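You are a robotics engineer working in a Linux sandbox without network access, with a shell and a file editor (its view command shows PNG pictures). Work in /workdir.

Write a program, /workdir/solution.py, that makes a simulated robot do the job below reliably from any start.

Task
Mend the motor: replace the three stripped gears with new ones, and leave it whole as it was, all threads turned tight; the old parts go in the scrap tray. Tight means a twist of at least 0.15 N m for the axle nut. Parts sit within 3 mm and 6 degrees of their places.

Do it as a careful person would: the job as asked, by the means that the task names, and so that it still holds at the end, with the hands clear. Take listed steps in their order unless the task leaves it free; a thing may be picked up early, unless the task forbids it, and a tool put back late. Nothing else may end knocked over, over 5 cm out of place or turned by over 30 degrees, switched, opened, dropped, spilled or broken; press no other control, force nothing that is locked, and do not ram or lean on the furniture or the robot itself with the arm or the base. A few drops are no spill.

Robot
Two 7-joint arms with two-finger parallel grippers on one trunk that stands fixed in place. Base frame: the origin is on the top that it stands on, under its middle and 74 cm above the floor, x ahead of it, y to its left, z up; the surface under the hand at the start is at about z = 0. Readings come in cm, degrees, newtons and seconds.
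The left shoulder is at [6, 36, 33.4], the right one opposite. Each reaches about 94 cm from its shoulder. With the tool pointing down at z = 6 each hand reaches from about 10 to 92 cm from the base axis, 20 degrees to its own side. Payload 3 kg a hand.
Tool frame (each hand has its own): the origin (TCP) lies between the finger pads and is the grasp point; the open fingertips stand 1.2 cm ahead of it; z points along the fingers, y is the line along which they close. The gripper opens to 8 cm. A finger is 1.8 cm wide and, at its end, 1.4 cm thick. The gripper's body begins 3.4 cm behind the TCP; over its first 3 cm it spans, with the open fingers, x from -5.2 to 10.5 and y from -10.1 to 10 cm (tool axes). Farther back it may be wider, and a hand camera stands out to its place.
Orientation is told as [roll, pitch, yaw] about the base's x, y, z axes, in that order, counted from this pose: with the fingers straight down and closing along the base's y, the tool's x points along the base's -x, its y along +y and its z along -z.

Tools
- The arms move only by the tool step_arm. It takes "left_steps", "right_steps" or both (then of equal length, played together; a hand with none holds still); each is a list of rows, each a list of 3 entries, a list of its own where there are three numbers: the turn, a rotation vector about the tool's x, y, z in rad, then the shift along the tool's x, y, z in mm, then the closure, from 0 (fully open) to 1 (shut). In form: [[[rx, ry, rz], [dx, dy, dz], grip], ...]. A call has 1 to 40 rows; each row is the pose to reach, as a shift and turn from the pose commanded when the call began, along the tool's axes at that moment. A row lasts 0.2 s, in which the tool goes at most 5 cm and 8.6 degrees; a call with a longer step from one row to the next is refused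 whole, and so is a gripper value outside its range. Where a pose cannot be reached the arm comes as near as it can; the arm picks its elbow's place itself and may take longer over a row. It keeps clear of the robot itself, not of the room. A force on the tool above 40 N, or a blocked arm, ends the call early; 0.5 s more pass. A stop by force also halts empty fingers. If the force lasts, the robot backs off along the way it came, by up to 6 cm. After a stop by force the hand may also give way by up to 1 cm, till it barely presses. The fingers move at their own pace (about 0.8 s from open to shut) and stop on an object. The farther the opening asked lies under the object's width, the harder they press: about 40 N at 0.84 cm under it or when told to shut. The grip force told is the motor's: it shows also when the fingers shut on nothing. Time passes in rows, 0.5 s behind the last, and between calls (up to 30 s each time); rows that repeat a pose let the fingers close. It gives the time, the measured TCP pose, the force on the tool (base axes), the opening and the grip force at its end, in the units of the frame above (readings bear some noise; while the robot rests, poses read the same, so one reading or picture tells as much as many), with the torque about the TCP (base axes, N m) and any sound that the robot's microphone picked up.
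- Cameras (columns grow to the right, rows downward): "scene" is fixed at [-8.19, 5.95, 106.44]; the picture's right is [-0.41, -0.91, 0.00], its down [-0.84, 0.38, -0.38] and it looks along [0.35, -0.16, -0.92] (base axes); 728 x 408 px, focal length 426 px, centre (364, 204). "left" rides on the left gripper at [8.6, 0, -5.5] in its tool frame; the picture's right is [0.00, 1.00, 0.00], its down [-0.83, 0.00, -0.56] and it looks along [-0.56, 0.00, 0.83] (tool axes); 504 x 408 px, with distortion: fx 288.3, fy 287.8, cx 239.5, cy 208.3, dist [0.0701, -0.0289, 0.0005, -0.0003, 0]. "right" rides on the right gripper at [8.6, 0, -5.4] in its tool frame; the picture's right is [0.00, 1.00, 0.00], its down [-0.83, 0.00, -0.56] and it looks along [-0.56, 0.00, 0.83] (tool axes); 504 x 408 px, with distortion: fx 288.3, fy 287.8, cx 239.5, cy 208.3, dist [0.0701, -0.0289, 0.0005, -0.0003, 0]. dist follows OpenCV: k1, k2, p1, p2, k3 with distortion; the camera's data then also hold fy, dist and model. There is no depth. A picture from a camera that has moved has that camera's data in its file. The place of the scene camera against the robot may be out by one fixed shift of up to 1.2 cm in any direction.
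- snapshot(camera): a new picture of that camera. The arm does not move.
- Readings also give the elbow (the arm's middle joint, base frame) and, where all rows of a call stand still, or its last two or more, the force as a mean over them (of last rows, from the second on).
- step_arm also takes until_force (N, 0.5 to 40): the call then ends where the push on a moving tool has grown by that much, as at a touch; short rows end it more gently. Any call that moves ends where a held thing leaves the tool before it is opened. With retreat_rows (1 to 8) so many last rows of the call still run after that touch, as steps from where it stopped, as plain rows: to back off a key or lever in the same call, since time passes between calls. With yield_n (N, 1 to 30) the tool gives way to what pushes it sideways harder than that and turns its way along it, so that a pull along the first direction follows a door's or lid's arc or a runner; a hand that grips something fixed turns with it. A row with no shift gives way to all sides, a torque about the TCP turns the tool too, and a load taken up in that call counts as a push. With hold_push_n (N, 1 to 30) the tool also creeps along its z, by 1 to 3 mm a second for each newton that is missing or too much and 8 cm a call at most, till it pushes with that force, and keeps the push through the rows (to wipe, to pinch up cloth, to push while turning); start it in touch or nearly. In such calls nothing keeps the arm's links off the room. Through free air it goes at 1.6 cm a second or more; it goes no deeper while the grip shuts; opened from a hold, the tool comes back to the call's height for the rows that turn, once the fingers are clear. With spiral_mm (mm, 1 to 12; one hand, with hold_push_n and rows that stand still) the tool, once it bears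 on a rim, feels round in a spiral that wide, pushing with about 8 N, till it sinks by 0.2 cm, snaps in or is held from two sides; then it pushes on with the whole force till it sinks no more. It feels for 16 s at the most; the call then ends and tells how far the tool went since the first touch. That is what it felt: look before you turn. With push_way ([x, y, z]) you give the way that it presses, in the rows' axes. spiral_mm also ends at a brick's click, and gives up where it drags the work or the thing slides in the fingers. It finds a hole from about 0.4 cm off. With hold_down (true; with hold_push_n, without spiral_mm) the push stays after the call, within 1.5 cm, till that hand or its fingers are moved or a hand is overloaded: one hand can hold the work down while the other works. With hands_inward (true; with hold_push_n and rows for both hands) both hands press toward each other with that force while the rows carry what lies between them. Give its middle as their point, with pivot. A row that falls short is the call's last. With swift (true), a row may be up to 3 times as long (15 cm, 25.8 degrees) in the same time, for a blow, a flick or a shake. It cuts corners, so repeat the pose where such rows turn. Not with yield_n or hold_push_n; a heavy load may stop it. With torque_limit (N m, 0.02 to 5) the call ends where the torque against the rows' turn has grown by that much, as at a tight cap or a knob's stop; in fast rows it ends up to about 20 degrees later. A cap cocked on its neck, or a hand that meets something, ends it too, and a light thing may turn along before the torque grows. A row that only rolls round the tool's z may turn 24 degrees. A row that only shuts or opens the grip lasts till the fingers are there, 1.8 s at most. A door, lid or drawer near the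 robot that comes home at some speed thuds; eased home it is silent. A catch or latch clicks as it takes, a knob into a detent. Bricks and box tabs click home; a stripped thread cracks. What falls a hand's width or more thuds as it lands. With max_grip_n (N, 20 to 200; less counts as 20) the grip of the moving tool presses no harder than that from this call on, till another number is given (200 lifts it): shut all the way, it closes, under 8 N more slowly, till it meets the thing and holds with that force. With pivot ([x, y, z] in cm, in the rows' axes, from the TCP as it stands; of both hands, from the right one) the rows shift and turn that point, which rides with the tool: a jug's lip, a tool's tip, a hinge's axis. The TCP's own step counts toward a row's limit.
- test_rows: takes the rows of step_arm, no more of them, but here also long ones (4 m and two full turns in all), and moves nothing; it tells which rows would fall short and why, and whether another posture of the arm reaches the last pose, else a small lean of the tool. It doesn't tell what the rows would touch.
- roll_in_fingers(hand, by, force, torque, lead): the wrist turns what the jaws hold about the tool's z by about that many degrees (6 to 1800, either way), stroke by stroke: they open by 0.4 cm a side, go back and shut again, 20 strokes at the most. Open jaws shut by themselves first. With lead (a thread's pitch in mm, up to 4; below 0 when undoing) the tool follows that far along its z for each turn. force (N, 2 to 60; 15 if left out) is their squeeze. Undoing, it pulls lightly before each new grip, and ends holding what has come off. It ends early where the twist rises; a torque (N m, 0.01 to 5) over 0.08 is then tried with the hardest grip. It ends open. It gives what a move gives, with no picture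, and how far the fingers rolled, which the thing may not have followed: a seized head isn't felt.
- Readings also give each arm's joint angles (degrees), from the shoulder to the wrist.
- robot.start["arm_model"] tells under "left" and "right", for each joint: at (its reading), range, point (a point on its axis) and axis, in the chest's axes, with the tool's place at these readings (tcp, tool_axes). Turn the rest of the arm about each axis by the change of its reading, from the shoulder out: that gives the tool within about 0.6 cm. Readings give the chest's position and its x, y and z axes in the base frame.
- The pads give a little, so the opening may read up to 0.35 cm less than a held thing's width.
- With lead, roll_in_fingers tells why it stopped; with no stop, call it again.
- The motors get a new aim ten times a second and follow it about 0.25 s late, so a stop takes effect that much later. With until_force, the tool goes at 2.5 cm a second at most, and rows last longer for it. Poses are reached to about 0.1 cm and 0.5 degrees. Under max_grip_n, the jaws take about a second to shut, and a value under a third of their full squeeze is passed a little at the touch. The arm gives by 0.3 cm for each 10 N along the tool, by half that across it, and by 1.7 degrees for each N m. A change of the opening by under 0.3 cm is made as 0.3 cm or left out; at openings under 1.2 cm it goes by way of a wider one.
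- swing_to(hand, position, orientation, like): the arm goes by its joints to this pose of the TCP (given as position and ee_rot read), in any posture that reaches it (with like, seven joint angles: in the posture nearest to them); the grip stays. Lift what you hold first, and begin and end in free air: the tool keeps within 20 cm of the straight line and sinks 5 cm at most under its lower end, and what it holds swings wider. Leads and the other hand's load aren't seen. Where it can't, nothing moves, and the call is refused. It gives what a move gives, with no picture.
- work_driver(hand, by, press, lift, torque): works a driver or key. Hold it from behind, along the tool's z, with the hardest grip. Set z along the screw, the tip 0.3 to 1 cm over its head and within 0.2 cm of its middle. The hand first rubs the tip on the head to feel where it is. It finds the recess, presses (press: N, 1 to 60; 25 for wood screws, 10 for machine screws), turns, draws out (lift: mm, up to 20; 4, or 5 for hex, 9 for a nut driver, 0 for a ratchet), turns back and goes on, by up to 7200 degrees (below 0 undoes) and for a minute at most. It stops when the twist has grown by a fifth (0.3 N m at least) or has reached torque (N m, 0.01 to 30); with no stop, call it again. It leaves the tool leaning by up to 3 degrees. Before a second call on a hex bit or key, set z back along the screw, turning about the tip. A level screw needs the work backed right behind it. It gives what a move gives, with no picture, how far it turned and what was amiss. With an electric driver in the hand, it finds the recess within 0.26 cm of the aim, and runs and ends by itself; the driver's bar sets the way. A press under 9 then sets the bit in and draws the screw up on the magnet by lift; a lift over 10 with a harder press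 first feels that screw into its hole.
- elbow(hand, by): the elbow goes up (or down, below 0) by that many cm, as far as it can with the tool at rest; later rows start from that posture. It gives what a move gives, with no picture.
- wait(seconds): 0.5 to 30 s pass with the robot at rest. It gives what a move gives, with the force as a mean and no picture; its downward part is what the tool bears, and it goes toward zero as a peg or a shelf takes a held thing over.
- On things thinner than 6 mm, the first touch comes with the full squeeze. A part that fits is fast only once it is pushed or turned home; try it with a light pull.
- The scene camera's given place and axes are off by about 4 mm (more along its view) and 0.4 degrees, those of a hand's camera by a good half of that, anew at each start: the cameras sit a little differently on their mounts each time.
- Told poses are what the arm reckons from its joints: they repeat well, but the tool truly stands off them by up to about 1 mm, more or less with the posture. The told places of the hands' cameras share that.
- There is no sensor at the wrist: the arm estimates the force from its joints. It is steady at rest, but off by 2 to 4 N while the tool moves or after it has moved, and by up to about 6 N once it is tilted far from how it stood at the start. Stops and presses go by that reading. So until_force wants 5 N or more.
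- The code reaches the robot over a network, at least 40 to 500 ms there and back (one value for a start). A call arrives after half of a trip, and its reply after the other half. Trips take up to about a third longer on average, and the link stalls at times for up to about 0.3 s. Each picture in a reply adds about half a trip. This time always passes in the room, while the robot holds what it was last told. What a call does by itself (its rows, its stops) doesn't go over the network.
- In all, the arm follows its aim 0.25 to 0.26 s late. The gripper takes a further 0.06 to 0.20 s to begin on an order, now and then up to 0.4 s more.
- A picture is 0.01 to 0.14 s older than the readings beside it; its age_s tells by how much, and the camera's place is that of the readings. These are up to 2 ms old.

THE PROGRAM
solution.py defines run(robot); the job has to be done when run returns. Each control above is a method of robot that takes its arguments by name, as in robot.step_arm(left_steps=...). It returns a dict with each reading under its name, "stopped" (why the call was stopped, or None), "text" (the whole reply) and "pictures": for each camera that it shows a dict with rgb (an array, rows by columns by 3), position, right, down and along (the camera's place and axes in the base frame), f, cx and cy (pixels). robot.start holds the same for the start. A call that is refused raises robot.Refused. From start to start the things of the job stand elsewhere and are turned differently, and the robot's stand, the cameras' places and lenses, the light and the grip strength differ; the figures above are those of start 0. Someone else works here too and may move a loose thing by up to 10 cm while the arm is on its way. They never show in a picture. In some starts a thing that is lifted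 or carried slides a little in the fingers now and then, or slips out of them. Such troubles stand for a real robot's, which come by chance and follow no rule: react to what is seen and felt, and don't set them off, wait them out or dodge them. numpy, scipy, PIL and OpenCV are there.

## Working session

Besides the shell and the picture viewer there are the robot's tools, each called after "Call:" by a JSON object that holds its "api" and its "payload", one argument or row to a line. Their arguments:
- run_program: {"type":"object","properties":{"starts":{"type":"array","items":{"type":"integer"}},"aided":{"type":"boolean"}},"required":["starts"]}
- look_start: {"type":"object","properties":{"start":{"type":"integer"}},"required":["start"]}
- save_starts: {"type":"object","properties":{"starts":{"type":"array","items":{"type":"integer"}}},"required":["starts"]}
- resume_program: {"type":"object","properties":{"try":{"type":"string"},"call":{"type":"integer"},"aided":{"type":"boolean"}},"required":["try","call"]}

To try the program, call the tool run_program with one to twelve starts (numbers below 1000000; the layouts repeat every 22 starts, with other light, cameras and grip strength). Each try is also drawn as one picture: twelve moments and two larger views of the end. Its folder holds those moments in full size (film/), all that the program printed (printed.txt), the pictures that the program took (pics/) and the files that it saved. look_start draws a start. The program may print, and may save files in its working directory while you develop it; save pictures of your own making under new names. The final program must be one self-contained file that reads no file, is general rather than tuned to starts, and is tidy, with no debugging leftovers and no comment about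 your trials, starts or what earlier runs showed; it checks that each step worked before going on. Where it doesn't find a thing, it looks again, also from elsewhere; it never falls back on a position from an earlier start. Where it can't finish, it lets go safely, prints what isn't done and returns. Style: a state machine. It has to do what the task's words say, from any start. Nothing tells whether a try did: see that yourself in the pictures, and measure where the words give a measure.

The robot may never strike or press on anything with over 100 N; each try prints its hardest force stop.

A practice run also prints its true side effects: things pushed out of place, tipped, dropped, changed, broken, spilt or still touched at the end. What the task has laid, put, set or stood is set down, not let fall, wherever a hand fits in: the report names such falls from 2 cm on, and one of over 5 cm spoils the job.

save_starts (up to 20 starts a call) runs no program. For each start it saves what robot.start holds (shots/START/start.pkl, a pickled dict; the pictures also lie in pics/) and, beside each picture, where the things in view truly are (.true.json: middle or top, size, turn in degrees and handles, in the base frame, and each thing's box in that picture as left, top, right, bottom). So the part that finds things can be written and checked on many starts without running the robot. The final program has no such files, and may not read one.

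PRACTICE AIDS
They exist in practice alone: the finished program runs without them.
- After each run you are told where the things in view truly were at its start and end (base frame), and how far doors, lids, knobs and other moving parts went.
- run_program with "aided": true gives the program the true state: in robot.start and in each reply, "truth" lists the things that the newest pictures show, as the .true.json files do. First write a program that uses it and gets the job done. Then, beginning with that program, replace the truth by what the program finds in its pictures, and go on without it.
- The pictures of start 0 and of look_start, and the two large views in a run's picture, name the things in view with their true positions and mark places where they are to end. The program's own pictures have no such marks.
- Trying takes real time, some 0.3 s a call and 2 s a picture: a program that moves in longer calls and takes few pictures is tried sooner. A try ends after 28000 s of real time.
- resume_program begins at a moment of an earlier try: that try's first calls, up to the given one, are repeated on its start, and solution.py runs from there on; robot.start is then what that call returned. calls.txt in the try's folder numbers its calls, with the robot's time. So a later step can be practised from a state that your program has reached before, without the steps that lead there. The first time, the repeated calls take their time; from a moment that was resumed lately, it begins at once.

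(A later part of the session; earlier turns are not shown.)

```bash
cd /workdir && cat src/c_eyes.py
```

```text
# ---------------------------------------------------------------- edge models

def circle(radius, z, centre=(0, 0), count=None):
    """Points on an edge, each with the edge's direction there."""
    count = count or int(np.clip(24 * radius, 16, 90))
    angles = np.arange(count) * 360 / count
    return np.c_[centre + radius * heading(angles), np.full(count, z), heading(angles + 90), np.zeros(count)]


def segment(start, end, count):
    start, change = np.array(start, float), np.subtract(end, start)
    points = start + np.outer((np.arange(count) + 0.5) / count, change)
    return np.c_[points, np.tile(change / np.linalg.norm(change), (count, 1))]


def around(count, *edges):
    """The edges, mirrored about the x axis and repeated evenly round the z axis."""
    edges = np.vstack(edges)
    edges = np.vstack([edges, edges * [1, -1, 1, 1, -1, 1]]).reshape(-1, 3)
    turns = Rotation.from_euler('z', np.arange(count) * 360 / count, degrees=True).as_matrix()
    return np.vstack([(edges @ turn.T).reshape(-1, 6) for turn in turns])


def rectangle(corners, count):
    return np.vstack([segment(a, b, count) for a, b in zip(corners, np.roll(corners, 1, 0))])


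def shell_rims():
    return [circle(6.94, 5.52), circle(6.11, 6.27), circle(5.91, SHELL_DECK), circle(1.71, 8.0),
            around(18, circle(0.15, 5.52, (6.56, 0), 8)[:4])]


class Shape:
    """What a thing looks like: its edges, the colour of a face, the cylinders that hide edges,
    the likeness that is enough to know it by, its rough outline where that differs,
    and how far it may take on the colours of what it mirrors."""

    def __init__(self, edges, period, colour, face, solids=(), enough=0.35, rough=None, sheen=0.0):
        self.edges, self.period, self.solids, self.enough = np.vstack(edges), period, solids, enough
        self.colour, self.face, self.sheen = colour, face[:, :3], sheen
        self.radius = distance(self.edges, [0, 0]).max()
        self.rough = Shape(rough, 0, colour, face, solids, enough=0.65) if rough else self


def gear_shape(colour):
    bearing_rings = [circle(radius, 1.2, count=24) for radius in (0.4, 0.61, 0.93, 1.1)]
    teeth = around(GEAR_TEETH, segment([1.88, 0.13, 1.2], [2.15, 0.06, 1.2], 2))
    return Shape([*bearing_rings, teeth], TOOTH, colour, circle(1.5, 1.2, count=8), [(1.8, 0, 1.12)],
                 rough=[circle(1.98, 1.2, count=32), circle(1.02, 1.2, count=32)])


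SHELL_SOLIDS = ((6.05, 0, 6.25), (6.85, 5.25, 5.4), (1.62, 6, 7.9))
HEX_CORNER, HEX_FLAT = np.array([1.12, 0]), 0.97 * heading(30)
SHAPES = {
    NUT: Shape([circle(0.63, 1.2, count=24), circle(1.25, 0.23),
                around(6, segment([*HEX_CORNER, 1.2], [*HEX_FLAT, 1.2], 3), segment([*HEX_CORNER, 0.26], [*HEX_CORNER, 1.2], 2),
                       segment([*HEX_CORNER, 0.26], [*HEX_FLAT, 0.26], 2))],
               60, 'grey', circle(0.8, 1.2, count=8), [(0.88, 0, 1.12)], enough=0.3),
    SPACER: Shape([circle(1.09, 1.3), circle(0.65, 1.3, count=24), circle(1.09, 0)],
                  0, 'red', circle(0.87, 1.3, count=8), [(1.07, 0, 1.22)], enough=0.5),
    SHELL: Shape([*shell_rims(), circle(0.62, 8.0)], 20, 'grey', circle(4, 6.5, count=8), SHELL_SOLIDS),
    PLATE: Shape([circle(1.45, 1.4), circle(0.65, 1.4, count=24),
                  around(3, circle(0.89, 0.27, (PIN_CIRCLE, 0), 20)[:5], circle(0.45, 0.27, (PIN_CIRCLE, 0), 12)[:6],
                         segment([1.1, 1.31, 0.27], [3.45, 0.89, 0.27], 8))],
                 120, 'grey', circle(1.05, 1.4, count=8), [(1.43, 0, 1.32)]),
    OLD_GEAR: gear_shape('orange'),
    NEW_GEAR: gear_shape('grey')}


def all_round(kind, underside, solids):
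    """A part's shape with the edges of its underside too."""
    shape = SHAPES[kind]
    inside = np.c_[shape.face[:, :2], np.full(len(shape.face), kind.height / 2)]
    return Shape([shape.edges, *underside], shape.period, shape.colour, inside, solids, enough=0.3, sheen=0.9 * (kind is NUT))


GEAR_UNDERSIDE = [SHAPES[NEW_GEAR].edges * [1, 1, 0, 1, 1, 1]]
ALL_ROUND = {
    NUT: all_round(NUT, [circle(1.25, 0), circle(0.63, 0, count=24)], [(0.88, 0.08, 1.12), (1.15, 0.05, 0.18)]),
    SPACER: all_round(SPACER, [circle(0.65, 0, count=24)], [(1.05, 0.08, 1.22)]),
    SHELL: all_round(SHELL, [], SHELL_SOLIDS),
    PLATE: all_round(PLATE, [circle(0.65, 0, count=24)], [(1.4, 0.08, 1.32)]),
    OLD_GEAR: all_round(OLD_GEAR, GEAR_UNDERSIDE, [(2.1, 0.08, 1.1)]),
    NEW_GEAR: all_round(NEW_GEAR, GEAR_UNDERSIDE, [(2.1, 0.08, 1.1)])}
CLOSED_MOTOR = Shape([*shell_rims(), circle(1.07, 8.0), circle(1.25, 9.45)], 20, 'grey', circle(4, 6.5, count=8),
                     SHELL_SOLIDS + ((1.03, 8, 9.3), (1.2, 9.35, 9.42), (0.9, 9.3, 10.45), (0.55, 10, 10.8)))
CORNERS = np.array([[1, 1], [1, -1], [-1, -1], [-1, 1]])
TRAY = Shape([rectangle(np.c_[CORNERS * TRAY_SIZE / 2, np.full(4, TRAY_RIM)], 20)], 180, 'red',
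             np.vstack([rectangle(np.c_[CORNERS * (TRAY_SIZE / 2 - 0.6), np.full(4, TRAY_RIM)], 4), circle(5.5, 3, count=8)]),
             enough=0.5)
LEAFLET = Shape([rectangle([[x, y * LEAFLET_WIDTH / 2, LEAFLET_SLOPE * x]
                            for x, y in (CORNERS + [1, 0]) * [LEAFLET_HEIGHT / LEAFLET_SLOPE / 2, 1]], 20)],
                360, 'grey', segment([3, -18, 3 * LEAFLET_SLOPE], [3, 18, 3 * LEAFLET_SLOPE], 8))


# ---------------------------------------------------------------- pictures

def sample(image, pixels):
    flat = pixels.reshape(-1, 2).astype(np.float32)
    padded = np.resize(flat, (len(flat) // 1000 + 1, 1000, 2))
    values = cv2.remap(image, padded, None, cv2.INTER_LINEAR, borderMode=cv2.BORDER_REPLICATE)
    return values.reshape(-1, *image.shape[2:])[:len(flat)].reshape(pixels.shape[:-1] + image.shape[2:])


def edge_field(image, blur):
    """For each pixel, a vector at twice the gradient's angle, of length near 1 on a clear edge."""
    smooth = cv2.GaussianBlur(image, (0, 0), blur)
    level = cv2.GaussianBlur(image.mean(2), (0, 0), 2 * blur)[..., None] + 25
    across, down = (cv2.Sobel(smooth, cv2.CV_32F, *order) * blur / (8 * level) for order in ((1, 0), (0, 1)))
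    field = np.dstack([(across ** 2 - down ** 2).mean(2), 2 * (across * down).mean(2)])
    return field / (np.linalg.norm(field, axis=2, keepdims=True) + 0.03 ** 2)


def colour_maps(image):
    """Where the picture shows each of the colours that tell the things apart."""
    red, green, blue = np.moveaxis(np.log(cv2.GaussianBlur(image, (0, 0), 0.8) + 3), -1, 0)
    warmth, greenness = red - green, green - (red + blue) / 2
    table = (greenness > 0.075) & (warmth < 0.02)
    maps = {'table': table, 'red': warmth > 0.55, 'orange': (warmth > 0.15) & (warmth < 0.65),
            'grey': ~table & (abs(warmth - 0.03) < 0.2)}
    return {name: where.astype(np.float32) for name, where in maps.items()}


class View:
    """A picture from a hand's camera."""

    def __init__(self, arm):
        picture = arm.robot.snapshot(camera=arm.name)['pictures'][arm.name]
        self.arm, self.hand, self.yaw, self.opening = arm, frame(arm.pose), arm.pose[5], arm.width
        self.image = picture['rgb'].astype(np.float32)
        self.told = np.eye(4)
        self.told[:3, :3] = np.transpose([picture[key] for key in ('right', 'down', 'along')])
        self.told[:3, 3] = carried(self.hand, arm.camera_place)
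        self.focus = np.array([picture['f'], picture.get('fy', picture['f'])])
        self.centre = np.array([picture['cx'], picture['cy']])
        self.lens = picture.get('dist', np.zeros(5))
        self.colours, self.fields = colour_maps(self.image / self.colour_cast()), {}

    def colour_cast(self):
        """The gains of red, green and blue, as the open fingers have shown them in this camera's pictures."""
        if self.opening > FULL_OPENING - 1:
            links = [[-0.9, side * (self.opening / 2 + 0.35 + 0.55 * z), z] for side in (-1, 1) for z in (1.0, 1.3, 1.6)]
            greys = sample(self.image, self.pixels(carried(self.hand, np.array(links)))) + 1
            self.arm.greys += list(greys / greys[:, 1:2])
        return np.median(self.arm.greys, 0)

    @property
    def camera(self):
        return self.told @ frame(self.arm.mount)

    def pixels(self, points):
        camera = self.camera
        seen = (points - camera[:3, 3]) @ camera[:3, :3]
        x, y = np.moveaxis(np.clip(seen[..., :2] / np.maximum(seen[..., 2:], 0.1), -1.2, 1.2), -1, 0)
        k1, k2, p1, p2, k3 = self.lens
        r2 = x * x + y * y
        gain = 1 + r2 * (k1 + r2 * (k2 + r2 * k3))
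        return self.centre + self.focus * np.stack([x * gain + 2 * p1 * x * y + p2 * (r2 + 2 * x * x),
                                                    y * gain + 2 * p2 * x * y + p1 * (r2 + 2 * y * y)], -1)

    def scale(self, point):
        """Pixels to the cm at that point."""
        return self.focus[0] / np.linalg.norm(point[:3] - self.camera[:3, 3])

    def within(self, pixels, border=3):
        return np.all((pixels > border) & (pixels < np.array(self.image.shape[1::-1]) - 1 - border), -1)

    def shows(self, points, solids=()):
        """Which points lie in the picture and behind neither the fingers nor a (pose, cylinder)."""
        eye = self.camera[:3, 3]
        in_hand = carried(np.linalg.inv(self.hand), np.vstack([eye, points]))
        depth = np.linspace(-1.2, 3.3, 16)
        share = (depth - in_hand[0, 2]) / np.minimum(in_hand[1:, 2:] - in_hand[0, 2], -0.01)
        x, y = (in_hand[0, k] + share * (in_hand[1:, k, None] - in_hand[0, k]) for k in (0, 1))
        flare = np.maximum(depth - 0.8, 0)
        outward = abs(y) - self.opening / 2
        hidden = ((share < 1) & (abs(x) < 1.05 + 0.2 * flare) & (outward > 0.3 * flare - 0.15)
                  & (outward < 1.6 + 0.9 * flare)).any(1)
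        rays = (eye - points) / np.linalg.norm(eye - points, axis=1, keepdims=True)
        for pose, (radius, bottom, top) in solids:
            along = points[:, None] + rays[:, None] * np.geomspace(0.12, 14, 40)[:, None]
            inside = carried(np.linalg.inv(frame(pose)), along)
            hidden |= ((distance(inside, [0, 0]) < radius) & (inside[..., 2] > bottom) & (inside[..., 2] < top)).any(1)
        return self.within(self.pixels(points)) & ~hidden

    def visible(self, shape, pose, solids=()):
        own = [(pose, solid) for solid in shape.solids]
        return shape.edges[self.shows(carried(frame(pose), shape.edges[:, :3]), own + list(solids))]

    def coloured(self, colour, points):
        pixels = self.pixels(points)
        return np.where(self.within(pixels), sample(self.colours[colour], pixels), 0.4)

    def tint(self, shape, face):
        """How well the colour at the points of a face suits the shape, up to 1."""
        return shape.sheen + (1 - shape.sheen) * self.coloured(shape.colour, face).mean(-1)

    def trace(self, edges, pose, shifts=0.0):
        """The edges' pixels and normals in the picture."""
        matrix = frame(pose)
        points = carried(matrix, edges[:, :3]) + shifts
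        pixels = self.pixels(points)
        tangents = self.pixels(points + 0.01 * edges[:, 3:] @ matrix[:3, :3].T) - pixels
        normals = tangents[..., ::-1] * [1, -1]
        return pixels, normals / (np.linalg.norm(normals, axis=-1, keepdims=True) + 1e-9)

    def match(self, edges, pose, shifts=0.0, blur=1.0):
        """How well the edges lie on the picture's, up to 1, for each shift of the pose."""
        if blur not in self.fields:
            self.fields[blur] = edge_field(self.image, blur)
        pixels, normals = self.trace(edges, pose, shifts)
        field, (x, y) = sample(self.fields[blur], pixels), np.moveaxis(normals, -1, 0)
        agreement = (field[..., 0] * (x * x - y * y) + field[..., 1] * 2 * x * y) * self.within(pixels)
        return agreement.sum(-1) / max(len(edges), 1)

    def nearest_edges(self, pixels, normals, reach):
        """How far along each normal the picture's edge lies, and how clear it is."""
        steps = np.arange(-reach - 2, reach + 2.1, 0.5)
        lines = pixels[:, None] + steps[:, None] * normals[:, None]
        sideways = normals[:, None, ::-1] * [1, -1]
        colours = sum(sample(self.image, lines + k * sideways) for k in (-0.7, 0, 0.7)) / 3
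        slopes = np.linalg.norm(ndimage.gaussian_filter1d(colours, 1.3, axis=1, order=1), axis=2)
        peaks = (slopes >= np.roll(slopes, 1, 1)) & (slopes >= np.roll(slopes, -1, 1)) & (abs(steps) <= reach)
        clarity = peaks * slopes / (slopes + 0.04 * (colours.mean((1, 2))[:, None] + 25))
        best = np.clip((clarity * np.exp(-0.5 * (steps / reach) ** 2)).argmax(1), 1, len(steps) - 2)
        before, peak, after = (slopes[np.arange(len(best)), best + k] for k in (-1, 0, 1))
        offsets = steps[best] + 0.25 * (after - before) / np.maximum(2 * peak - before - after, 1e-3)
        return offsets, clarity[np.arange(len(best)), best] ** 2


# ---------------------------------------------------------------- fitting models to pictures

LYING = (1, 1, 0.005, 0.05, 0.05, 3)     # spreads of x, y, z, roll, pitch and yaw
HELD = (1, 1, 0.2, 3, 3, 3)
TUMBLED = (1, 1, 1, 15, 15, 15)
MOUNT_SPREAD = (0.25, 0.25, 0.5, 0.3, 0.3, 0.3)


def refine(views, shape, pose, spread, solids=(), reaches=(3, 2, 2, 1.5), with_mount=False):
    """Moves a model onto the pictures' edges, within the given spread of each of its six numbers.
    With with_mount, the camera's place on its mount is found along with it."""
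    arm = views[0].arm
    spread = np.r_[spread, MOUNT_SPREAD if with_mount else ()]
    values = np.r_[pose, arm.mount]
    expected = np.r_[pose, np.zeros(6)][:len(spread)]
    seen = [view.visible(shape, pose, solids) for view in views]

    def traces(values):
        arm.mount = values[6:]
        return [view.trace(edges, values[:6]) for view, edges in zip(views, seen)]

    if min(map(len, seen)) < 10:
        return pose
    for reach in reaches:
        now = traces(values)
        offsets, clarity = np.hstack([view.nearest_edges(*trace, reach) for view, trace in zip(views, now)])
        pixels, normals = np.concatenate(now, 1)
        slopes = np.transpose([((np.concatenate(traces(values + 0.01 * unit), 1)[0] - pixels) * normals).sum(1) * 100
                               for unit in np.eye(12)[:len(spread)]]) * spread
        change, away = np.zeros(len(spread)), (values[:len(spread)] - expected) / spread
        for _ in range(5):
            weights = clarity / (1 + ((offsets - slopes @ change) / (0.3 * reach)) ** 2)
            change = np.linalg.solve(slopes.T * weights @ slopes + np.eye(len(spread)), slopes.T * weights @ offsets - away)
        values[:len(spread)] += change * spread
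    arm.mount = values[6:]
    return values[:6]


def level_shifts(reach, step):
    steps = step * np.arange(-(reach // step), reach // step + 1)
    return np.stack(np.meshgrid(steps, steps, [0]), -1).reshape(-1, 1, 3)


def likeness(view, shape, pose, solids=()):
    """How well the model lies on the picture, up to 1."""
    edges = view.visible(shape, pose, solids)
    face = carried(frame(pose), shape.face)
    face = face[view.shows(face, solids)]
    if not len(edges) or not len(face):
        return 0.0
    return view.match(edges, pose) * view.tint(shape, face) * min(1.0, 2 * len(edges) / len(shape.edges))


def uniqueness(view, shape, pose, solids=()):
    """The likeness, less what is left of it when the model slides off, as it could along a straight edge."""
    slides = circle(shape.radius, 0, count=120)[:, None, :3]
    return likeness(view, shape, pose, solids) - 0.7 * view.match(view.visible(shape, pose, solids), pose, slides).max()


def candidates(view, shape, guess, reach, turn, blur):
    """Poses at the guess's height where the shape's colour and blurred edges are, the best first."""
    face = carried(frame(guess), shape.face)
    shifts = level_shifts(reach, blur / view.scale(guess))
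    shifts = shifts[view.coloured(shape.colour, face + shifts).mean(1) > 0.45]
    shifts = shifts[view.shows(face.mean(0) + shifts[:, 0]) | (distance(shifts[:, 0], [0, 0]) < 1)]
    if not len(shifts):
        return []
    edges = shape.edges[np.linspace(0, len(shape.edges) - 1, 48).astype(int)]
    turn = min(turn, shape.period / 2)
    poses = [turned(guess, by) for by in np.arange(-turn, turn + 0.1, 4.5)]
    scores = np.array([view.match(edges, pose, shifts, blur)
                       * view.coloured(shape.colour, carried(frame(pose), shape.face) + shifts).mean(1) for pose in poses])
    found, best = [], scores.max(0)
    while len(found) < 8 and best.max() > max(0.1, 0.5 * scores.max()):
        k = best.argmax()
        found.append(poses[scores[:, k].argmax()] + np.r_[shifts[k, 0], 0, 0, 0])
        best[distance(shifts[:, 0], shifts[k, 0]) < 0.3 * shape.radius] = 0
    return found


def nudged(view, shape, pose, solids):
    """The best pose within a few pixels, at any turn of a finely repeating shape."""
    edges, scale = view.visible(shape, pose, solids), view.scale(pose)
    shifts = level_shifts(3.3 / scale, 0.8 / scale)
    turn = shape.period / 2 if shape.period <= 20 else 3
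    poses = [turned(pose, by) for by in np.arange(-turn, turn + 0.01, np.degrees(1.2 / (shape.radius * scale)))]
    scores = np.array([view.match(edges, option, shifts) for option in poses])
    k, n = np.unravel_index(scores.argmax(), scores.shape)
    return poses[k] + np.r_[shifts[n, 0], 0, 0, 0]


def locate(view, shape, guess, reach, solids=(), turn=180.0, spread=LYING):
    """The (likeness, pose) of what looks like the shape within reach of a guess, the best first."""
    blur = max(1.4, round(shape.radius * view.scale(guess) / 25, 1))
    found = []
    for pose in candidates(view, shape.rough, guess, reach, turn, blur):
        pose = refine([view], shape.rough, pose, spread, solids, reaches=(2 * blur, blur + 1))
        fine = shape if view.scale(pose) > 10 else shape.rough
        pose = refine([view], fine, nudged(view, fine, pose, solids), spread, solids, reaches=(2, 1.5))
        score = likeness(view, fine, pose, solids)
        if score > fine.enough:
            found.append((score, pose))
    return distinct(found, shape.radius)


def distinct(found, apart):
    found = sorted(found, key=lambda entry: -entry[0])
    return [(score, pose) for k, (score, pose) in enumerate(found)
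            if all(distance(pose, better) > apart for _, better in found[:k])]


def fit_mount(views, shape, guess, depth):
    """Fits a thing's pose and the camera's mount, beginning with the camera so far ahead of its told place."""
    arm = views[0].arm
    arm.mount = np.array([0, 0, depth, 0, 0, 0])
    places, shifts = [], level_shifts(0.5, 0.05)
    for view in views:
        found = candidates(view, shape, guess, 2.5, 0, blur=3.0) or [guess]
        scores = view.match(view.visible(shape, found[0])[::2], found[0], shifts, blur=2.0)
        places += list(found[0][:2] + shifts[scores.argmax(), 0, :2])
    turns = np.vstack([np.c_[np.eye(2), view.hand[:2, :2]] for view in views])
    place, offset = np.linalg.lstsq(turns, places, rcond=None)[0].reshape(2, 2)
    arm.mount[:3] -= (views[0].hand[:3, :2] @ offset) @ views[0].told[:3, :3]
    pose = refine(views, shape, np.r_[place, guess[2:]], LYING, reaches=(5, 4, 3), with_mount=True)
    return sum(likeness(view, shape, pose) for view in views), pose, arm.mount


def calibrate(views, shape, guess):
    """Finds how the camera sits on its mount from views of one thing from several sides, and gives its pose."""
    fits = [fit_mount(views, shape, guess, depth) for depth in np.linspace(-1.05, 1.05, 7)]
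    _, pose, views[0].arm.mount = max(fits, key=lambda fit: fit[0])
    pose = max((turned(pose, by) for by in np.arange(0, shape.period, 0.5)),
               key=lambda option: sum(likeness(view, shape, option) for view in views))
    return refine(views, shape, pose, LYING, with_mount=True)


def in_fingers(view, kind, guess):
    """The pose of a held part, which may have slid or tipped in the fingers; None if it isn't there."""
    shape = SHAPES[kind]
    found = [hit for sunk in (0, 0.35, 0.7) for hit in locate(view, shape, raised(guess, -sunk), 0.6, spread=HELD)]
    if not found:
        return None
    pose = max(found, key=lambda entry: entry[0])[1]
    if kind is SHELL:
        pose[5] = guess[5] + wrap(pose[5] - guess[5], shape.period)
    if abs(pose[2] - guess[2]) > 0.15 or np.linalg.norm(pose[3:5] - guess[3:5]) > 2.5:
        return pose
    return refine([view], shape, np.r_[pose[:2], guess[2:5], pose[5]], LYING)


def on_post(view, kind, home, solids):
    """The pose of a part that is on its axle or pin, at any height; None if it isn't there."""
    found = []
    for z in np.arange(kind.seat, kind.entry + 0.5, 0.5):
        for score, pose in locate(view, SHAPES[kind], at_height(home, z), 0.4, solids):
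            ray = pose[:3] + [0, 0, kind.height] - view.camera[:3, 3]
            pose[:3] += ray * ((home - pose)[:2] @ ray[:2]) / (ray[:2] @ ray[:2])
            if distance(pose, home) < 0.3 and abs(pose[2] - z) < 0.6:
                found.append((score, pose))
    return max(found, key=lambda entry: entry[0])[1] if found else None


def patches(view, kind, guess, reach):
    """The (contrast, place) of patches of a part's size and colour, at the guess's height, the best first."""
    shifts = level_shifts(reach, 0.25 * kind.radius)
    shifts = shifts[view.within(view.pixels(guess[:3] + shifts[:, 0]))]
    inner, outer = (view.coloured(SHAPES[kind].colour, guess[:3] + circle(share * kind.radius, 0, count=12)[:, :3] + shifts).mean(1)
                    for share in (0.6, 1.7))
    contrast = inner - outer
    found = [(contrast[k], guess[:3] + shifts[k, 0]) for k in np.argsort(-contrast)[:150] if contrast[k] > 0.45]
    return [hit for hit in distinct(found, kind.radius) if view.shows(hit[1][None])[0]]


def tray_floor_round(view, place):
    """Whether the view shows the tray's floor round a gear at that place."""
    ring = circle(2.8, TRAY_FLOOR, place[:2])[:, :3]
    ring = ring[view.shows(ring)]
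    return (view.coloured('red', ring) - 2 * view.coloured('table', ring)).sum() > 0.25 * len(ring)


def slants(kind):
    """The angles from the upright near which a part may come to rest."""
    return (0, 20, 40, 65, 90) if kind.reversible else (0, 20, 45, 107, 180) if kind is NUT else (0, 20)


def attitudes(kind, middle, tip):
    """Poses with the given middle that cover the ways in which a part may lie at that slant."""
    for way in np.linspace(0, 360, 1 + int(20 * np.sin(np.radians(tip)) ** 0.7), endpoint=False):
        for spin in {NUT: (0, 30), PLATE: range(0, 120, 15)}.get(kind, (0,)):
            turn = Rotation.from_euler('ZXZ', [way, tip, spin], degrees=True)
            yield np.r_[middle - turn.apply([0, 0, kind.height / 2]), turn.as_euler('xyz', degrees=True)]


def tumbled(views, kind, middle, solids=(), toward=None):
    """The likeness and pose of a part that lies any way up near a point, from several views of it.
    It may also lie some way along the line from there toward the camera that saw the point."""
    shape, step = ALL_ROUND[kind], max(0.2, 0.07 * kind.radius)
    span = step * np.arange(-7, 8)
    shifts = np.stack(np.meshgrid(span, span, span if toward is None else np.arange(span[0], 3.5, step)), -1).reshape(-1, 1, 3)
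    if toward is not None:
        shifts[..., :2] += shifts[..., 2:] * (toward - middle)[:2] / (toward - middle)[2]
        shifts = shifts[middle[2] + shifts[:, 0, 2] > 0.3]
    blur = round(step * views[0].scale(middle) * 0.6, 1)

    def best_shifted(pose):
        colour = np.mean([view.tint(shape, carried(frame(pose), shape.face) + shifts) for view in views], 0)
        resting = abs(kind.lowest(pose) + shifts[:, 0, 2] - middle[2] + kind.height / 2) < step
        likely = np.argsort(-colour - 0.5 * resting)[:1100]
        seen = [view.visible(shape, pose, solids) for view in views]
        scores = colour[likely] * sum(view.match(edges[::1 + len(edges) // 50], pose, shifts[likely], blur)
                                      for view, edges in zip(views, seen))
        return -scores.max(), pose + np.r_[shifts[likely[scores.argmax()], 0], 0, 0, 0]

    found = []
    for tip in slants(kind):
        for pose in cheapest_first(map(best_shifted, attitudes(kind, middle, tip)))[:3 if tip < 90 else 6]:
            pose = refine(views, shape, pose, TUMBLED, solids, reaches=(2 * blur, 3, 3))
            spun = [pose_of(frame(pose) @ frame(pose_at([0, 0], 0, spin))) for spin in np.linspace(0, shape.period, 9)]
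            pose = max(spun, key=lambda option: sum(likeness(view, shape, option, solids) for view in views))
            pose = refine(views, shape, pose, TUMBLED, solids, reaches=(3, 2, 1.5))
            found.append((np.mean([uniqueness(view, shape, pose, solids) for view in views]), pose))
    score, pose = max(found, key=lambda entry: entry[0])
    if kind.reversible and slant(frame(pose)) > 90:
        pose = pose_of(frame(pose) @ frame(np.array([0, 0, kind.height, 180, 0, 0])))
    return score, pose


def lettering(view, shell):
    """The fine light marks on the shell's top, by radius and by degree of the shell's own angle."""
    radii, angles = np.meshgrid(np.arange(2.6, 5.6, 0.1), np.arange(360), indexing='ij')
    points = carried(frame(shell), np.dstack([radii[..., None] * heading(angles), np.full(radii.shape, SHELL_DECK)]))
    grey = sample(view.image.mean(2), view.pixels(points))
    marks = np.clip(cv2.morphologyEx(np.log(grey + 10), cv2.MORPH_TOPHAT, np.ones((5, 5))) - 0.15, 0, 0.3)
    seen = view.shows(points.reshape(-1, 3), [(shell, (2.0, 6, 8.3)), (shell, (1.5, 8, 11.2))]).reshape(radii.shape)
    return ndimage.gaussian_filter(marks * seen, 1.5, mode=('nearest', 'wrap'))


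def by_lettering(view, shell, known):
    """The shell's pose with the one of its eighteen like yaws at which the lettering lies as known."""
    marks = lettering(view, shell)
    return turned(shell, max(range(-180, 180, 20), key=lambda by: (np.roll(marks, -by, 1) * known).sum()))


class Bench:
    """The bare table, as far as some pictures show it."""
    CORNER, CELLS = np.array([-10, -100]), (110, 200)

    def __init__(self, views):
        cells = np.indices(self.CELLS).reshape(2, -1).T
        points = np.c_[cells + self.CORNER, np.zeros(len(cells))]
        bare = np.any([view.coloured('table', points) > 0.5 for view in views], 0).reshape(self.CELLS)
        bare = ndimage.binary_opening(bare, iterations=2)
        self.map = ndimage.distance_transform_edt(bare) - ndimage.distance_transform_edt(~bare)
        self.far_edge = np.median([np.nonzero(line)[0].max() for line in bare.T if line.any()]) + self.CORNER[0]

    def room(self, points):
        cells = np.clip(np.round(points[..., :2] - self.CORNER).astype(int), 0, np.array(self.CELLS) - 1)
        return self.map[cells[..., 0], cells[..., 1]]

    def clutter(self, points):
        """The gap to whatever covers the table, taken to be twice as high as it is far from bare table."""
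        return self.room(points) + 0.5 * points[..., 2]

    def wall(self, points):
        return self.far_edge - points[..., 0]
```

```bash
cd /workdir && sed -n 1,400p src/d_job.py
```

```text
# ---------------------------------------------------------------- the job

CRUISE = AXLE_TOP + 3.3      # height of the TCP that clears the axle with a small part in hand
LOOKOUT = 40.0               # height of the TCP for a wide view
HOVER = 6.0                  # of the TCP over a grip, for the last look
TRAY_HOVER = 12.0            # likewise over the tray, to see all of it
PATIENCE = 14                # setbacks, searches and second tries in one move before the job is given up
NUT_TORQUE = 0.3             # N m
MOST_TWIST = 70              # of the upper arm, past which raising the elbow no longer takes it back
LEANS = (-19, 45)            # the range of the hand's pitch with the fingertips at the table


@dataclass(eq=False)
class Part:
    kind: Kind
    pin: int = None             # which of the three pins a gear belongs on
    home: np.ndarray = None     # its pose in the motor
    pose: np.ndarray = None     # where it was last known to be
    in_motor: bool = True
    fallen: bool = False        # whether it came to lie there by a slip

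    @property
    def upright(self):
        return slant(frame(self.pose)) < 1


def grip_pose(kind, pose, yaw, lean):
    """The hand's pose on an upright part."""
    height = kind.grip_height + (0 if kind.lean else 0.25 * abs(np.sin(np.radians(lean))))
    return pose_at(pose[:2] + (0.12 * heading(yaw) if kind.lean else 0), pose[2] + height, yaw, lean)


class Job:
    """A state machine: each state is a method that returns the next one."""

    def __init__(self, robot):
        self.robot = robot
        self.arms = {name: Arm(robot, name) for name in SIDES}
        self.arm = self.arms['left']
        self.nut, self.spacer, self.shell, self.plate = (Part(kind) for kind in (NUT, SPACER, SHELL, PLATE))
        self.old = [Part(OLD_GEAR, pin) for pin in range(3)]
        self.new = [Part(NEW_GEAR, pin, in_motor=False) for pin in range(3)]
        covers = [self.nut, self.spacer, self.shell, self.plate]
        self.parts = covers + self.old + self.new
        self.moves = ([(part, self.set_aside) for part in covers] + [(part, self.scrap) for part in self.old]
                      + [(part, self.fit) for part in self.new + covers[::-1]])
        self.axle = self.leaflet = self.tray = self.pegs = self.bench = self.lettering = self.shell_spot = None
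        self.held = None        # the frame of the held part, seen from the hand
        self.grip = None        # the hand's pose for the coming grasp
        self.goal = None        # of the last travel
        self.setbacks, self.failed_goals = 0, []
        self.unchecked = list(self.old)

    def run(self):
        state = self.find_motor
        while state:
            state = self.attempt(state) if self.setbacks <= PATIENCE else self.give_up()

    def attempt(self, state):
        print('STATE', state.__name__, self.moves[0][0].kind.name if self.moves else '')  # dev
        try:
            return state()
        except (Setback, self.robot.Refused) as setback:
            print(f'{state.__name__}: {setback}')
            if isinstance(setback, Slipped) and self.held is not None:
                self.part.pose, self.held = pose_of(frame(self.arm.pose) @ self.held), None
                self.part.in_motor, self.part.fallen = False, True
            elif self.goal is not None:
                self.failed_goals.append(self.goal)
            self.setbacks += 1
            return self.recover

    @property
    def part(self):
        return self.moves[0][0] if self.moves else None

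    @property
    def destination(self):
        return self.moves[0][1]

    def move_done(self):
        self.moves.pop(0)
        self.setbacks, self.failed_goals = 0, []
        return self.next_move

    # ------------------------------------------------ getting about

    def obstacles(self):
        """For each known thing but the part in work, a function that gives the gap to it."""
        things = [post([2, 0], 6, 12), post([-1, 0], 3, 90)]
        things += [post(xy, radius, top) for xy in SHOULDERS.values() for radius, top in ((10.6, 14), (9.8, 45))]
        if self.bench is not None:
            things += [self.bench.wall, board_slab(self.pegs)]
        if self.leaflet is not None:
            things.append(leaflet_wedge(self.leaflet))
        if self.tray is not None:
            things.append(tray_walls(self.tray))
        if self.axle is not None:
            things += [post(self.axle, 7, SHELL.seat + SHELL_DECK - 0.3 if self.shell.in_motor else OLD_GEAR.seat - 0.3),
                       post(self.axle, 1.7, AXLE_TOP)]
        for part in self.parts:
            if part is not self.part and part.pose is not None:
                kind, z = part.kind, part.pose[2]
                things += [post(part.pose, kind.radius, z + min(kind.height, SHELL_DECK) - 0.3), post(part.pose, 1.1, z + kind.height)]
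        return things

    def gaps(self, points, poses):
        """The least gap to each obstacle as the hand, with these points on it, goes through the poses."""
        poses = np.atleast_2d(poses)
        placed = riding(points, poses)
        gaps = [gap(placed).min() for gap in [table_top, *self.obstacles()]]
        if self.leaflet is not None:
            gaps.append(leaflet_wedge(self.leaflet)(forearm_points(self.arm, poses)).min())
        return np.array(gaps)

    def clutter_gap(self, points, pose):
        placed = np.hstack([riding(points, pose[None]), forearm_points(self.arm, pose[None])])
        return self.bench.clutter(placed).min()

    def outline(self):
        """Points on the hand and on what it holds."""
        points = hand_points(max(self.arm.width, self.arm.opening))
        return points if self.held is None else np.vstack([points, carried(self.held, self.part.kind.rims())])

    def exposure(self, line):
        """For how far along a line the held part, if it slipped, would fall on or against the leaflet."""
        if self.held is None:
            return 0.0
        track = np.array(line)[:, :3] * [1, 1, 0]
        near = 1 - leaflet_wedge(self.leaflet)(track[1:]) / (self.part.kind.radius + 6)
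        return distance(track[1:], track[:-1]) @ np.clip(near, 0, 1)

    def routes(self, goal):
        """Clear ways to a pose, the best first: up, across by one corner at most, and down."""
        start, points = self.arm.pose, self.outline()
        wanted = np.minimum(2.5, self.gaps(points, [start, goal]) - 0.15)
        across = bearing(goal - start) + 90
        sides = (0, 180) if distance(start, goal) > 15 else range(0, 360, 60)
        asides = [np.zeros(2)] + [by * heading(across + side) for by in (4, 8, 13) for side in sides]
        options = []
        for height, aside in product(max(start[2], goal[2]) + np.array([0, 3, 6, 9, 12, 16, 20, 26]), asides):
            corners = start, (start + goal) / 2 + np.r_[aside, 0, 0, 0, 0], goal
            path = [*[self.arm.drawn_in(at_height(corner, height)) for corner in corners], goal]
            line = line_through([start, *path], step=1.5, turn=8)
            cost = height + 0.3 * np.linalg.norm(aside) + 3 * cramp(self.arm, line) + 0.6 * self.exposure(line)
            options.append((cost, (path, line)))
        return (path for path, line in cheapest_first(options) if np.all(self.gaps(points, line) >= wanted))

    def travel(self, goals, above):
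        """Goes to so far above the first of the goals that the arm can reach, and returns that goal.
        Goals like those that have led to a setback come last."""
        if self.held is None and self.arm.twist > MOST_TWIST:
            self.arm.untwist()
        elif 12 < self.arm.twist <= MOST_TWIST:
            self.arm.raise_elbow()

        def failures(goal):
            return sum(np.all(abs(wrap(goal - failed)) < [2.5, 2.5, 2.5, 10, 10, 35]) for failed in self.failed_goals)
        for goal in sorted(goals, key=failures):
            for path in islice(self.routes(raised(goal, above(goal) if callable(above) else above)), 3):
                if self.arm.can_follow([*path, goal]):
                    self.goal = goal
                    self.arm.move(*path, step=3.5 if self.held is None else 2.5)
                    return goal
        raise Setback('no way leads there')

    def look_from(self, xy, yaw, z=LOOKOUT):
        self.travel([pose_at(xy, z, option) for option in self.arm.yaws(np.array(xy), yaw)], 0)
        return View(self.arm)

    def viewpoints(self, point, aways, earlier=()):
        """The hand's poses that show a point from so far away and from another side than the earlier views, the best first."""
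        arm, points, costs = self.arm, self.outline(), []
        yaws = [yaw for yaw in arm.yaws(point, 0, 30) if all(abs(wrap(yaw - other)) > 55 for other in earlier)]
        for away, lean, yaw in product(aways, (0, 25), yaws):
            pose = pose_at([0, 0], 0, yaw, lean)
            pose[:3] = point - carried(frame(pose), np.array([0.5, 0, -away]))
            if self.gaps(points, pose).min() > 2:
                sight = np.linspace(carried(frame(pose), arm.camera_place), point, 60)
                sight = sight[np.linalg.norm(sight - point, axis=1) > 1.2]
                blocked = min(gap(sight).min() for gap in self.obstacles()) < -0.1
                costs.append((away + lean / 5 + abs(yaw - arm.pose[5]) / 40 + 3 * cramp(arm, pose) + 20 * blocked, pose))
        return cheapest_first(costs)

    def look_at(self, point, aways, earlier=()):
        self.travel(self.viewpoints(point, aways, earlier)[:10], 0)
        return View(self.arm)

    def ranked(self, poses, points, handicap=lambda pose: 0):
        """The poses with enough room for the hand on its way down, the most comfortable first."""
        costs = []
        for pose in poses:
            line = [raised(pose, by) for by in np.linspace(0, HOVER, 4)]
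            room = self.gaps(points, line).min()
            if room > 0.3:
                crowded = max(0, 1 - self.clutter_gap(points, pose)) if self.bench.room(pose) > 0 else 0
                twist = abs(pose[5] - self.arm.easy_yaw(pose))
                cost = 4 * max(0, 2.5 - room) + crowded + 2 * cramp(self.arm, line) + twist / 120 + abs(pose[4]) / 6
                costs.append((cost + handicap(pose), pose))
        return cheapest_first(costs)

    def motor_grips(self, part):
        """The hand's poses on a part that sits in the motor, the best first."""
        kind, home = part.kind, part.home
        if part.pin is not None:
            wishes = [bearing(home[:2] - self.axle) + off for off in (0, 10, -10, 20, -20)]
        elif kind is PLATE:
            wishes = sorted(wrap(home[5] + 60 + np.array([0, 120, 240])), key=abs)
        else:
            wishes = -self.arm.side * np.array([120, 150, 180, 90])
        return [grip_pose(kind, home, yaw, kind.lean) for wish in wishes for yaw in self.arm.yaws(home, wish)]

    def bench_grips(self, part):
        """The hand's poses on a loose part, the best first."""
        kind, pose = part.kind, part.pose
        if not part.upright:
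            return self.righting_grips(part)
        if kind is PLATE:
            yaws = self.arm.yaws(pose, pose[5] + 60, 120)
        elif kind is SHELL:
            yaws = [yaw for grip in self.motor_grips(part) for yaw in self.arm.yaws(pose, pose[5] + grip[5] - part.home[5])]
        else:
            yaws = self.arm.yaws(pose, pose[5], 60 if kind is NUT else 15)
        points = hand_points(kind.width + 1.4)
        usual, leaning = ([grip_pose(kind, pose, yaw, lean) for lean in leans for yaw in yaws]
                          for leans in ([kind.lean], [lean for lean in (0, 15, 30, *LEANS) if abs(lean - kind.lean) > 5]))
        askew = [turned(grip, by) for grip in usual + leaning for by in (-15, 15)] if kind is NUT else []
        return [grip for grips in (usual, leaning, askew) for grip in self.ranked(grips, points)[:10]]

    def righting_grips(self, part):
        """The hand's poses on a part that has tipped, first those from which a turn of the wrist brings it nearest to upright."""
        kind, matrix = part.kind, frame(part.pose)
        place = carried(matrix, np.array([0, 0, kind.grip_height if slant(matrix) < 45 else kind.height / 2]))
        place[2] = max(place[2], max(kind.lowest(part.pose), 0) + 1.5)
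        pitches = np.array([frame(pose_at(place, 0, 0, pitch))[2, :3] for pitch in np.linspace(*LEANS, 33)])

        def handicap(grip):
            up = matrix[:3, 2] @ frame(grip)[:3, :3]
            return np.degrees(np.arccos(np.clip(pitches @ up, -1, 1)).min()) / 2 + 20 * abs(up[1])

        grips = [pose_at(place, place[2] + 0.004 * abs(lean), yaw, lean)
                 for lean in (0, 15, 30, *LEANS) for yaw in self.arm.yaws(place, bearing(matrix[:3, 2]), 15)]
        return self.ranked(grips, hand_points(kind.width + 1.8), handicap)[:25]

    def parking(self, part):
        """Spots on the bare table for a part, each with a yaw of the hand, the best first."""
        arm, kind = self.arm, part.kind
        spots = np.stack(np.meshgrid(np.arange(20, 70, 2.0), np.arange(-70, 71, 2.0), [0.5]), -1).reshape(-1, 3)
        around = np.min([gap(spots) for gap in [self.bench.room, *self.obstacles()]], 0) - kind.radius
        if self.shell.in_motor and part is not self.shell:
            around = np.minimum(around, distance(spots, self.shell_spot) - SHELL.radius - kind.radius - 1)
        usable = (around > 1.2) & (abs(distance(spots, arm.shoulder) - 45) < 17)
        points, found = hand_points(kind.width + 1.4), []
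        for spot, free in zip(spots[usable], around[usable]):
            cost = distance(spot, self.axle) + 1.5 * max(0, 17 - leaflet_wedge(self.leaflet)(spot)) + max(0, 5 - free)
            for turn in (-60, -30, 0, 30, 60) if kind.lean else (0, 45, 90):
                hand = grip_pose(kind, pose_at(spot, 0), bearing(spot[:2] - arm.shoulder) - arm.side * turn, kind.lean)
                room = min(free, self.gaps(points, hand)[1:].min(), self.clutter_gap(points, hand) + 0.5)
                if room > 1:
                    found.append((cost + 6 * max(0, 3 - room) + 3 * cramp(arm, hand), (spot[:2], hand[5])))
        return cheapest_first(found)

    # ------------------------------------------------ seeing

    def seek(self, what, shape, guess, reach, lookouts, count=1, turn=180.0):
        """Looks from one place after another till that many of a thing are seen."""
        for xy, yaw in lookouts:
            view = self.look_from(xy, yaw)
            found = locate(view, shape, guess, reach, turn=turn)
            if len(found) >= count:
                return view, [pose for _, pose in found[:count]]
        raise Setback(f'{what} not found')

    def may_be(self, view, part, point):
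        """Whether what the view shows at a point is neither another part nor a picture on the leaflet."""
        for other in self.parts:
            if other is not part and other.pose is not None and other.kind is not SHELL and (other.kind is part.kind or not other.in_motor):
                gap = np.linalg.norm(view.pixels(other.kind.middle(other.pose)) - view.pixels(point)) / view.scale(point)
                if gap < np.clip(0.8 * other.kind.radius, 1.2, 1.7):
                    return False
        return point[2] > 0 and leaflet_wedge(self.leaflet)(np.linspace(point, view.camera[:3, 3])).min() > -0.5

    def in_the_open(self, kind, point):
        """Whether nothing but bare table is near a part at that point."""
        return min(gap(point) for gap in [self.bench.room, *self.obstacles()]) > kind.radius + 0.5

    def may_rest(self, kind, pose):
        """Whether a part at that pose is neither inside something nor in the air."""
        middle, lowest = kind.middle(pose), kind.lowest(pose)
        inside = kind not in (SHELL, PLATE) and min(gap(middle) for gap in self.obstacles()) < 0.25
        return lowest > -0.6 and not inside and not (lowest > 0.7 and self.in_the_open(kind, middle))

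    def sightings(self, view, part, guess, reach):
        """The poses at which the view shows the part lying loose and upright, the likeliest first."""
        found = [pose for _, pose in locate(view, SHAPES[part.kind], pose_at(guess, guess[2]), reach)
                 if self.may_be(view, part, part.kind.middle(pose))]
        return [by_lettering(view, pose, self.lettering) for pose in found] if part.kind is SHELL else found

    def clues(self, view, part):
        """Points where the view shows something like the part, on any surface it may have fallen on, the best first."""
        kind, here = part.kind, self.arm.pose
        tops = [SHELL.seat + SHELL_DECK] if self.shell.in_motor else [OLD_GEAR.seat, SUN_TOP, PIN_TOP]
        low = [(here, 0, 24), *[(peg, BOARD_TOP, 3.8) for peg in self.pegs]]
        high = [(peg, PEG_SEAT, 2) for peg in self.pegs] + [(self.axle, z, 7) for z in tops]
        if not self.shell.in_motor and part is not self.shell:
            high.append((self.shell.pose, SHELL_DECK, 6))
        found = [(1 + score, kind.middle(pose)) for xy, z, reach in low + high if distance(xy, here) < 24 + reach
                 for score, pose in locate(view, SHAPES[kind], pose_at(xy, z), reach)]
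        if kind not in (SHELL, PLATE):
            found += [hit for xy, z, reach in low for hit in patches(view, kind, pose_at(xy, z + kind.height / 2), reach)
                      if z or self.bench.room(hit[1]) > -1 or self.in_tray(hit[1])]
        return [point for _, point in distinct(found, 1.2) if self.may_be(view, part, point)]

    def examine(self, part, point, seen_from):
        """Looks closely from two sides. The pose of the part, however it lies near the point, or None."""
        kind, views = part.kind, []
        for _ in range(2):
            try:
                views.append(self.look_at(point, kind.height / 2 + np.array([6, 9, 12, 17, 23]), [view.yaw for view in views]))
            except Setback:
                return None
        score, pose = tumbled(views, kind, point, [self.axle_solid], toward=seen_from.camera[:3, 3])
        print('  . EXAMINE', point, score, pose)  # dev
        middle = kind.middle(pose)
        alone = self.in_the_open(kind, middle)
        if (score < ALL_ROUND[kind].enough * (0.7 if alone else 1) or not self.may_rest(kind, pose)
                or not all(self.may_be(view, part, middle) for view in views)):
            return None
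        if slant(frame(pose)) < (30 if alone else 12 if kind is NUT else 5):
            pose = pose_at(middle, 0.0 if alone else max(0.0, middle[2] - kind.height / 2), pose[5])
        return by_lettering(views[1], pose, self.lettering) if kind is SHELL else pose

    def in_tray(self, point):
        along, across, z = local(self.tray, point[:3])
        return abs(along) < TRAY_SIZE[0] / 2 - 0.8 and abs(across) < TRAY_SIZE[1] / 2 - 0.8 and z < TRAY_RIM

    @property
    def axle_solid(self):
        return pose_at(self.axle, 0), (0.65, SUN_TOP, AXLE_TOP)

    def seen_in_motor(self, part, view=None):
        """The pose of a part on its axle or pin, or None."""
        view = view or View(self.arm)
        pose = on_post(view, part.kind, part.home, [self.axle_solid])
        return by_lettering(view, pose, self.lettering) if part.kind is SHELL and pose is not None else pose

    def sits(self, part, pose):
        period = 360 if part.kind is SHELL else SHAPES[part.kind].period
        return (abs(pose[2] - part.kind.seat) < 0.28
                and (part.kind not in (SHELL, PLATE) or abs(wrap(pose[5] - part.home[5], period)) < 4))

    def measure_held(self):
        if slant(self.held) > 50:
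            return
        kind, hand, view = self.part.kind, frame(self.arm.pose), View(self.arm)
        guess = pose_of(hand @ self.held)
        seen = in_fingers(view, kind, guess)
        if seen is None:
            score, seen = tumbled([view], kind, kind.middle(guess))
            print('TUMBLED IN HAND', score, seen)  # dev
            if score < 0.75 * ALL_ROUND[kind].enough:
                raise Setback('the part is not seen in the fingers')
        print('  . HELD', pose_of(self.held), pose_of(np.linalg.inv(hand) @ frame(seen)))  # dev
        self.held = np.linalg.inv(hand) @ frame(seen)

    # ------------------------------------------------ states: getting to know the bench

    def find_motor(self):
        if self.axle is None:
            self.arms['right'].rest()
            self.arm.move(at_height(self.arm.pose, LOOKOUT), pose_at([38, 0], LOOKOUT, -60))
        lookouts = [([26, 0], 180), ([30, 15], 180), ([30, -15], 180), ([30, 0], 0)]
        _, (motor,) = self.seek('motor', CLOSED_MOTOR, pose_at([24, 0], SHELL.seat), 30, lookouts)
        self.axle = motor[:2]
        if distance(self.axle, self.arm.shoulder) < 31:
            self.arm.move(pose_at([40, 10], LOOKOUT, 0))
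            self.arm.rest()
            self.arm = self.arms['right']
            self.arm.move(pose_at([40, -20], LOOKOUT + 4, 0), pose_at([36, 0], LOOKOUT, 0))
        return self.survey

    def survey(self):
        """Finds the things round the motor, then the motor's exact place together with the camera's."""
        side, axle = self.arm.side, self.axle
        behind = [(axle + [13, aside], 180) for aside in (0, 12, -12)]
        wide, _ = self.seek('new gears', SHAPES[NEW_GEAR], pose_at(axle + [8, 0], PEG_SEAT), 40, behind, count=3)
        ahead = [(axle + [14, aside], 0) for aside in (0, 8, -8)]
        front, (self.leaflet,) = self.seek('leaflet', LEAFLET, pose_at(axle + [20, 0], 0), 14, ahead, turn=27)
        beside = self.look_from(axle + [24, 38 * side], 0)
        close = [self.look_from(axle, yaw * side + 5 * self.setbacks, z) for yaw, z in ((-30, 23), (-210, 23), (-120, CRUISE))]
        home = calibrate(close, CLOSED_MOTOR, pose_at(axle, SHELL.seat))
        home = refine([*close, wide], CLOSED_MOTOR, home, LYING, with_mount=True)
        if min(likeness(view, CLOSED_MOTOR, home) for view in close) < 0.4:
            raise Setback('the pictures of the motor do not agree')
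        self.axle, self.lettering = home[:2], sum(lettering(view, home) for view in close)
        for part in (self.nut, self.spacer, self.shell):
            part.home = part.pose = at_height(home, part.kind.seat)

        gears = [pose for _, pose in locate(wide, SHAPES[NEW_GEAR], pose_at(axle + [8, 0], PEG_SEAT), 40)]
        for part, pose in zip(self.new, sorted(gears[:3], key=lambda gear: distance(gear, axle))):
```

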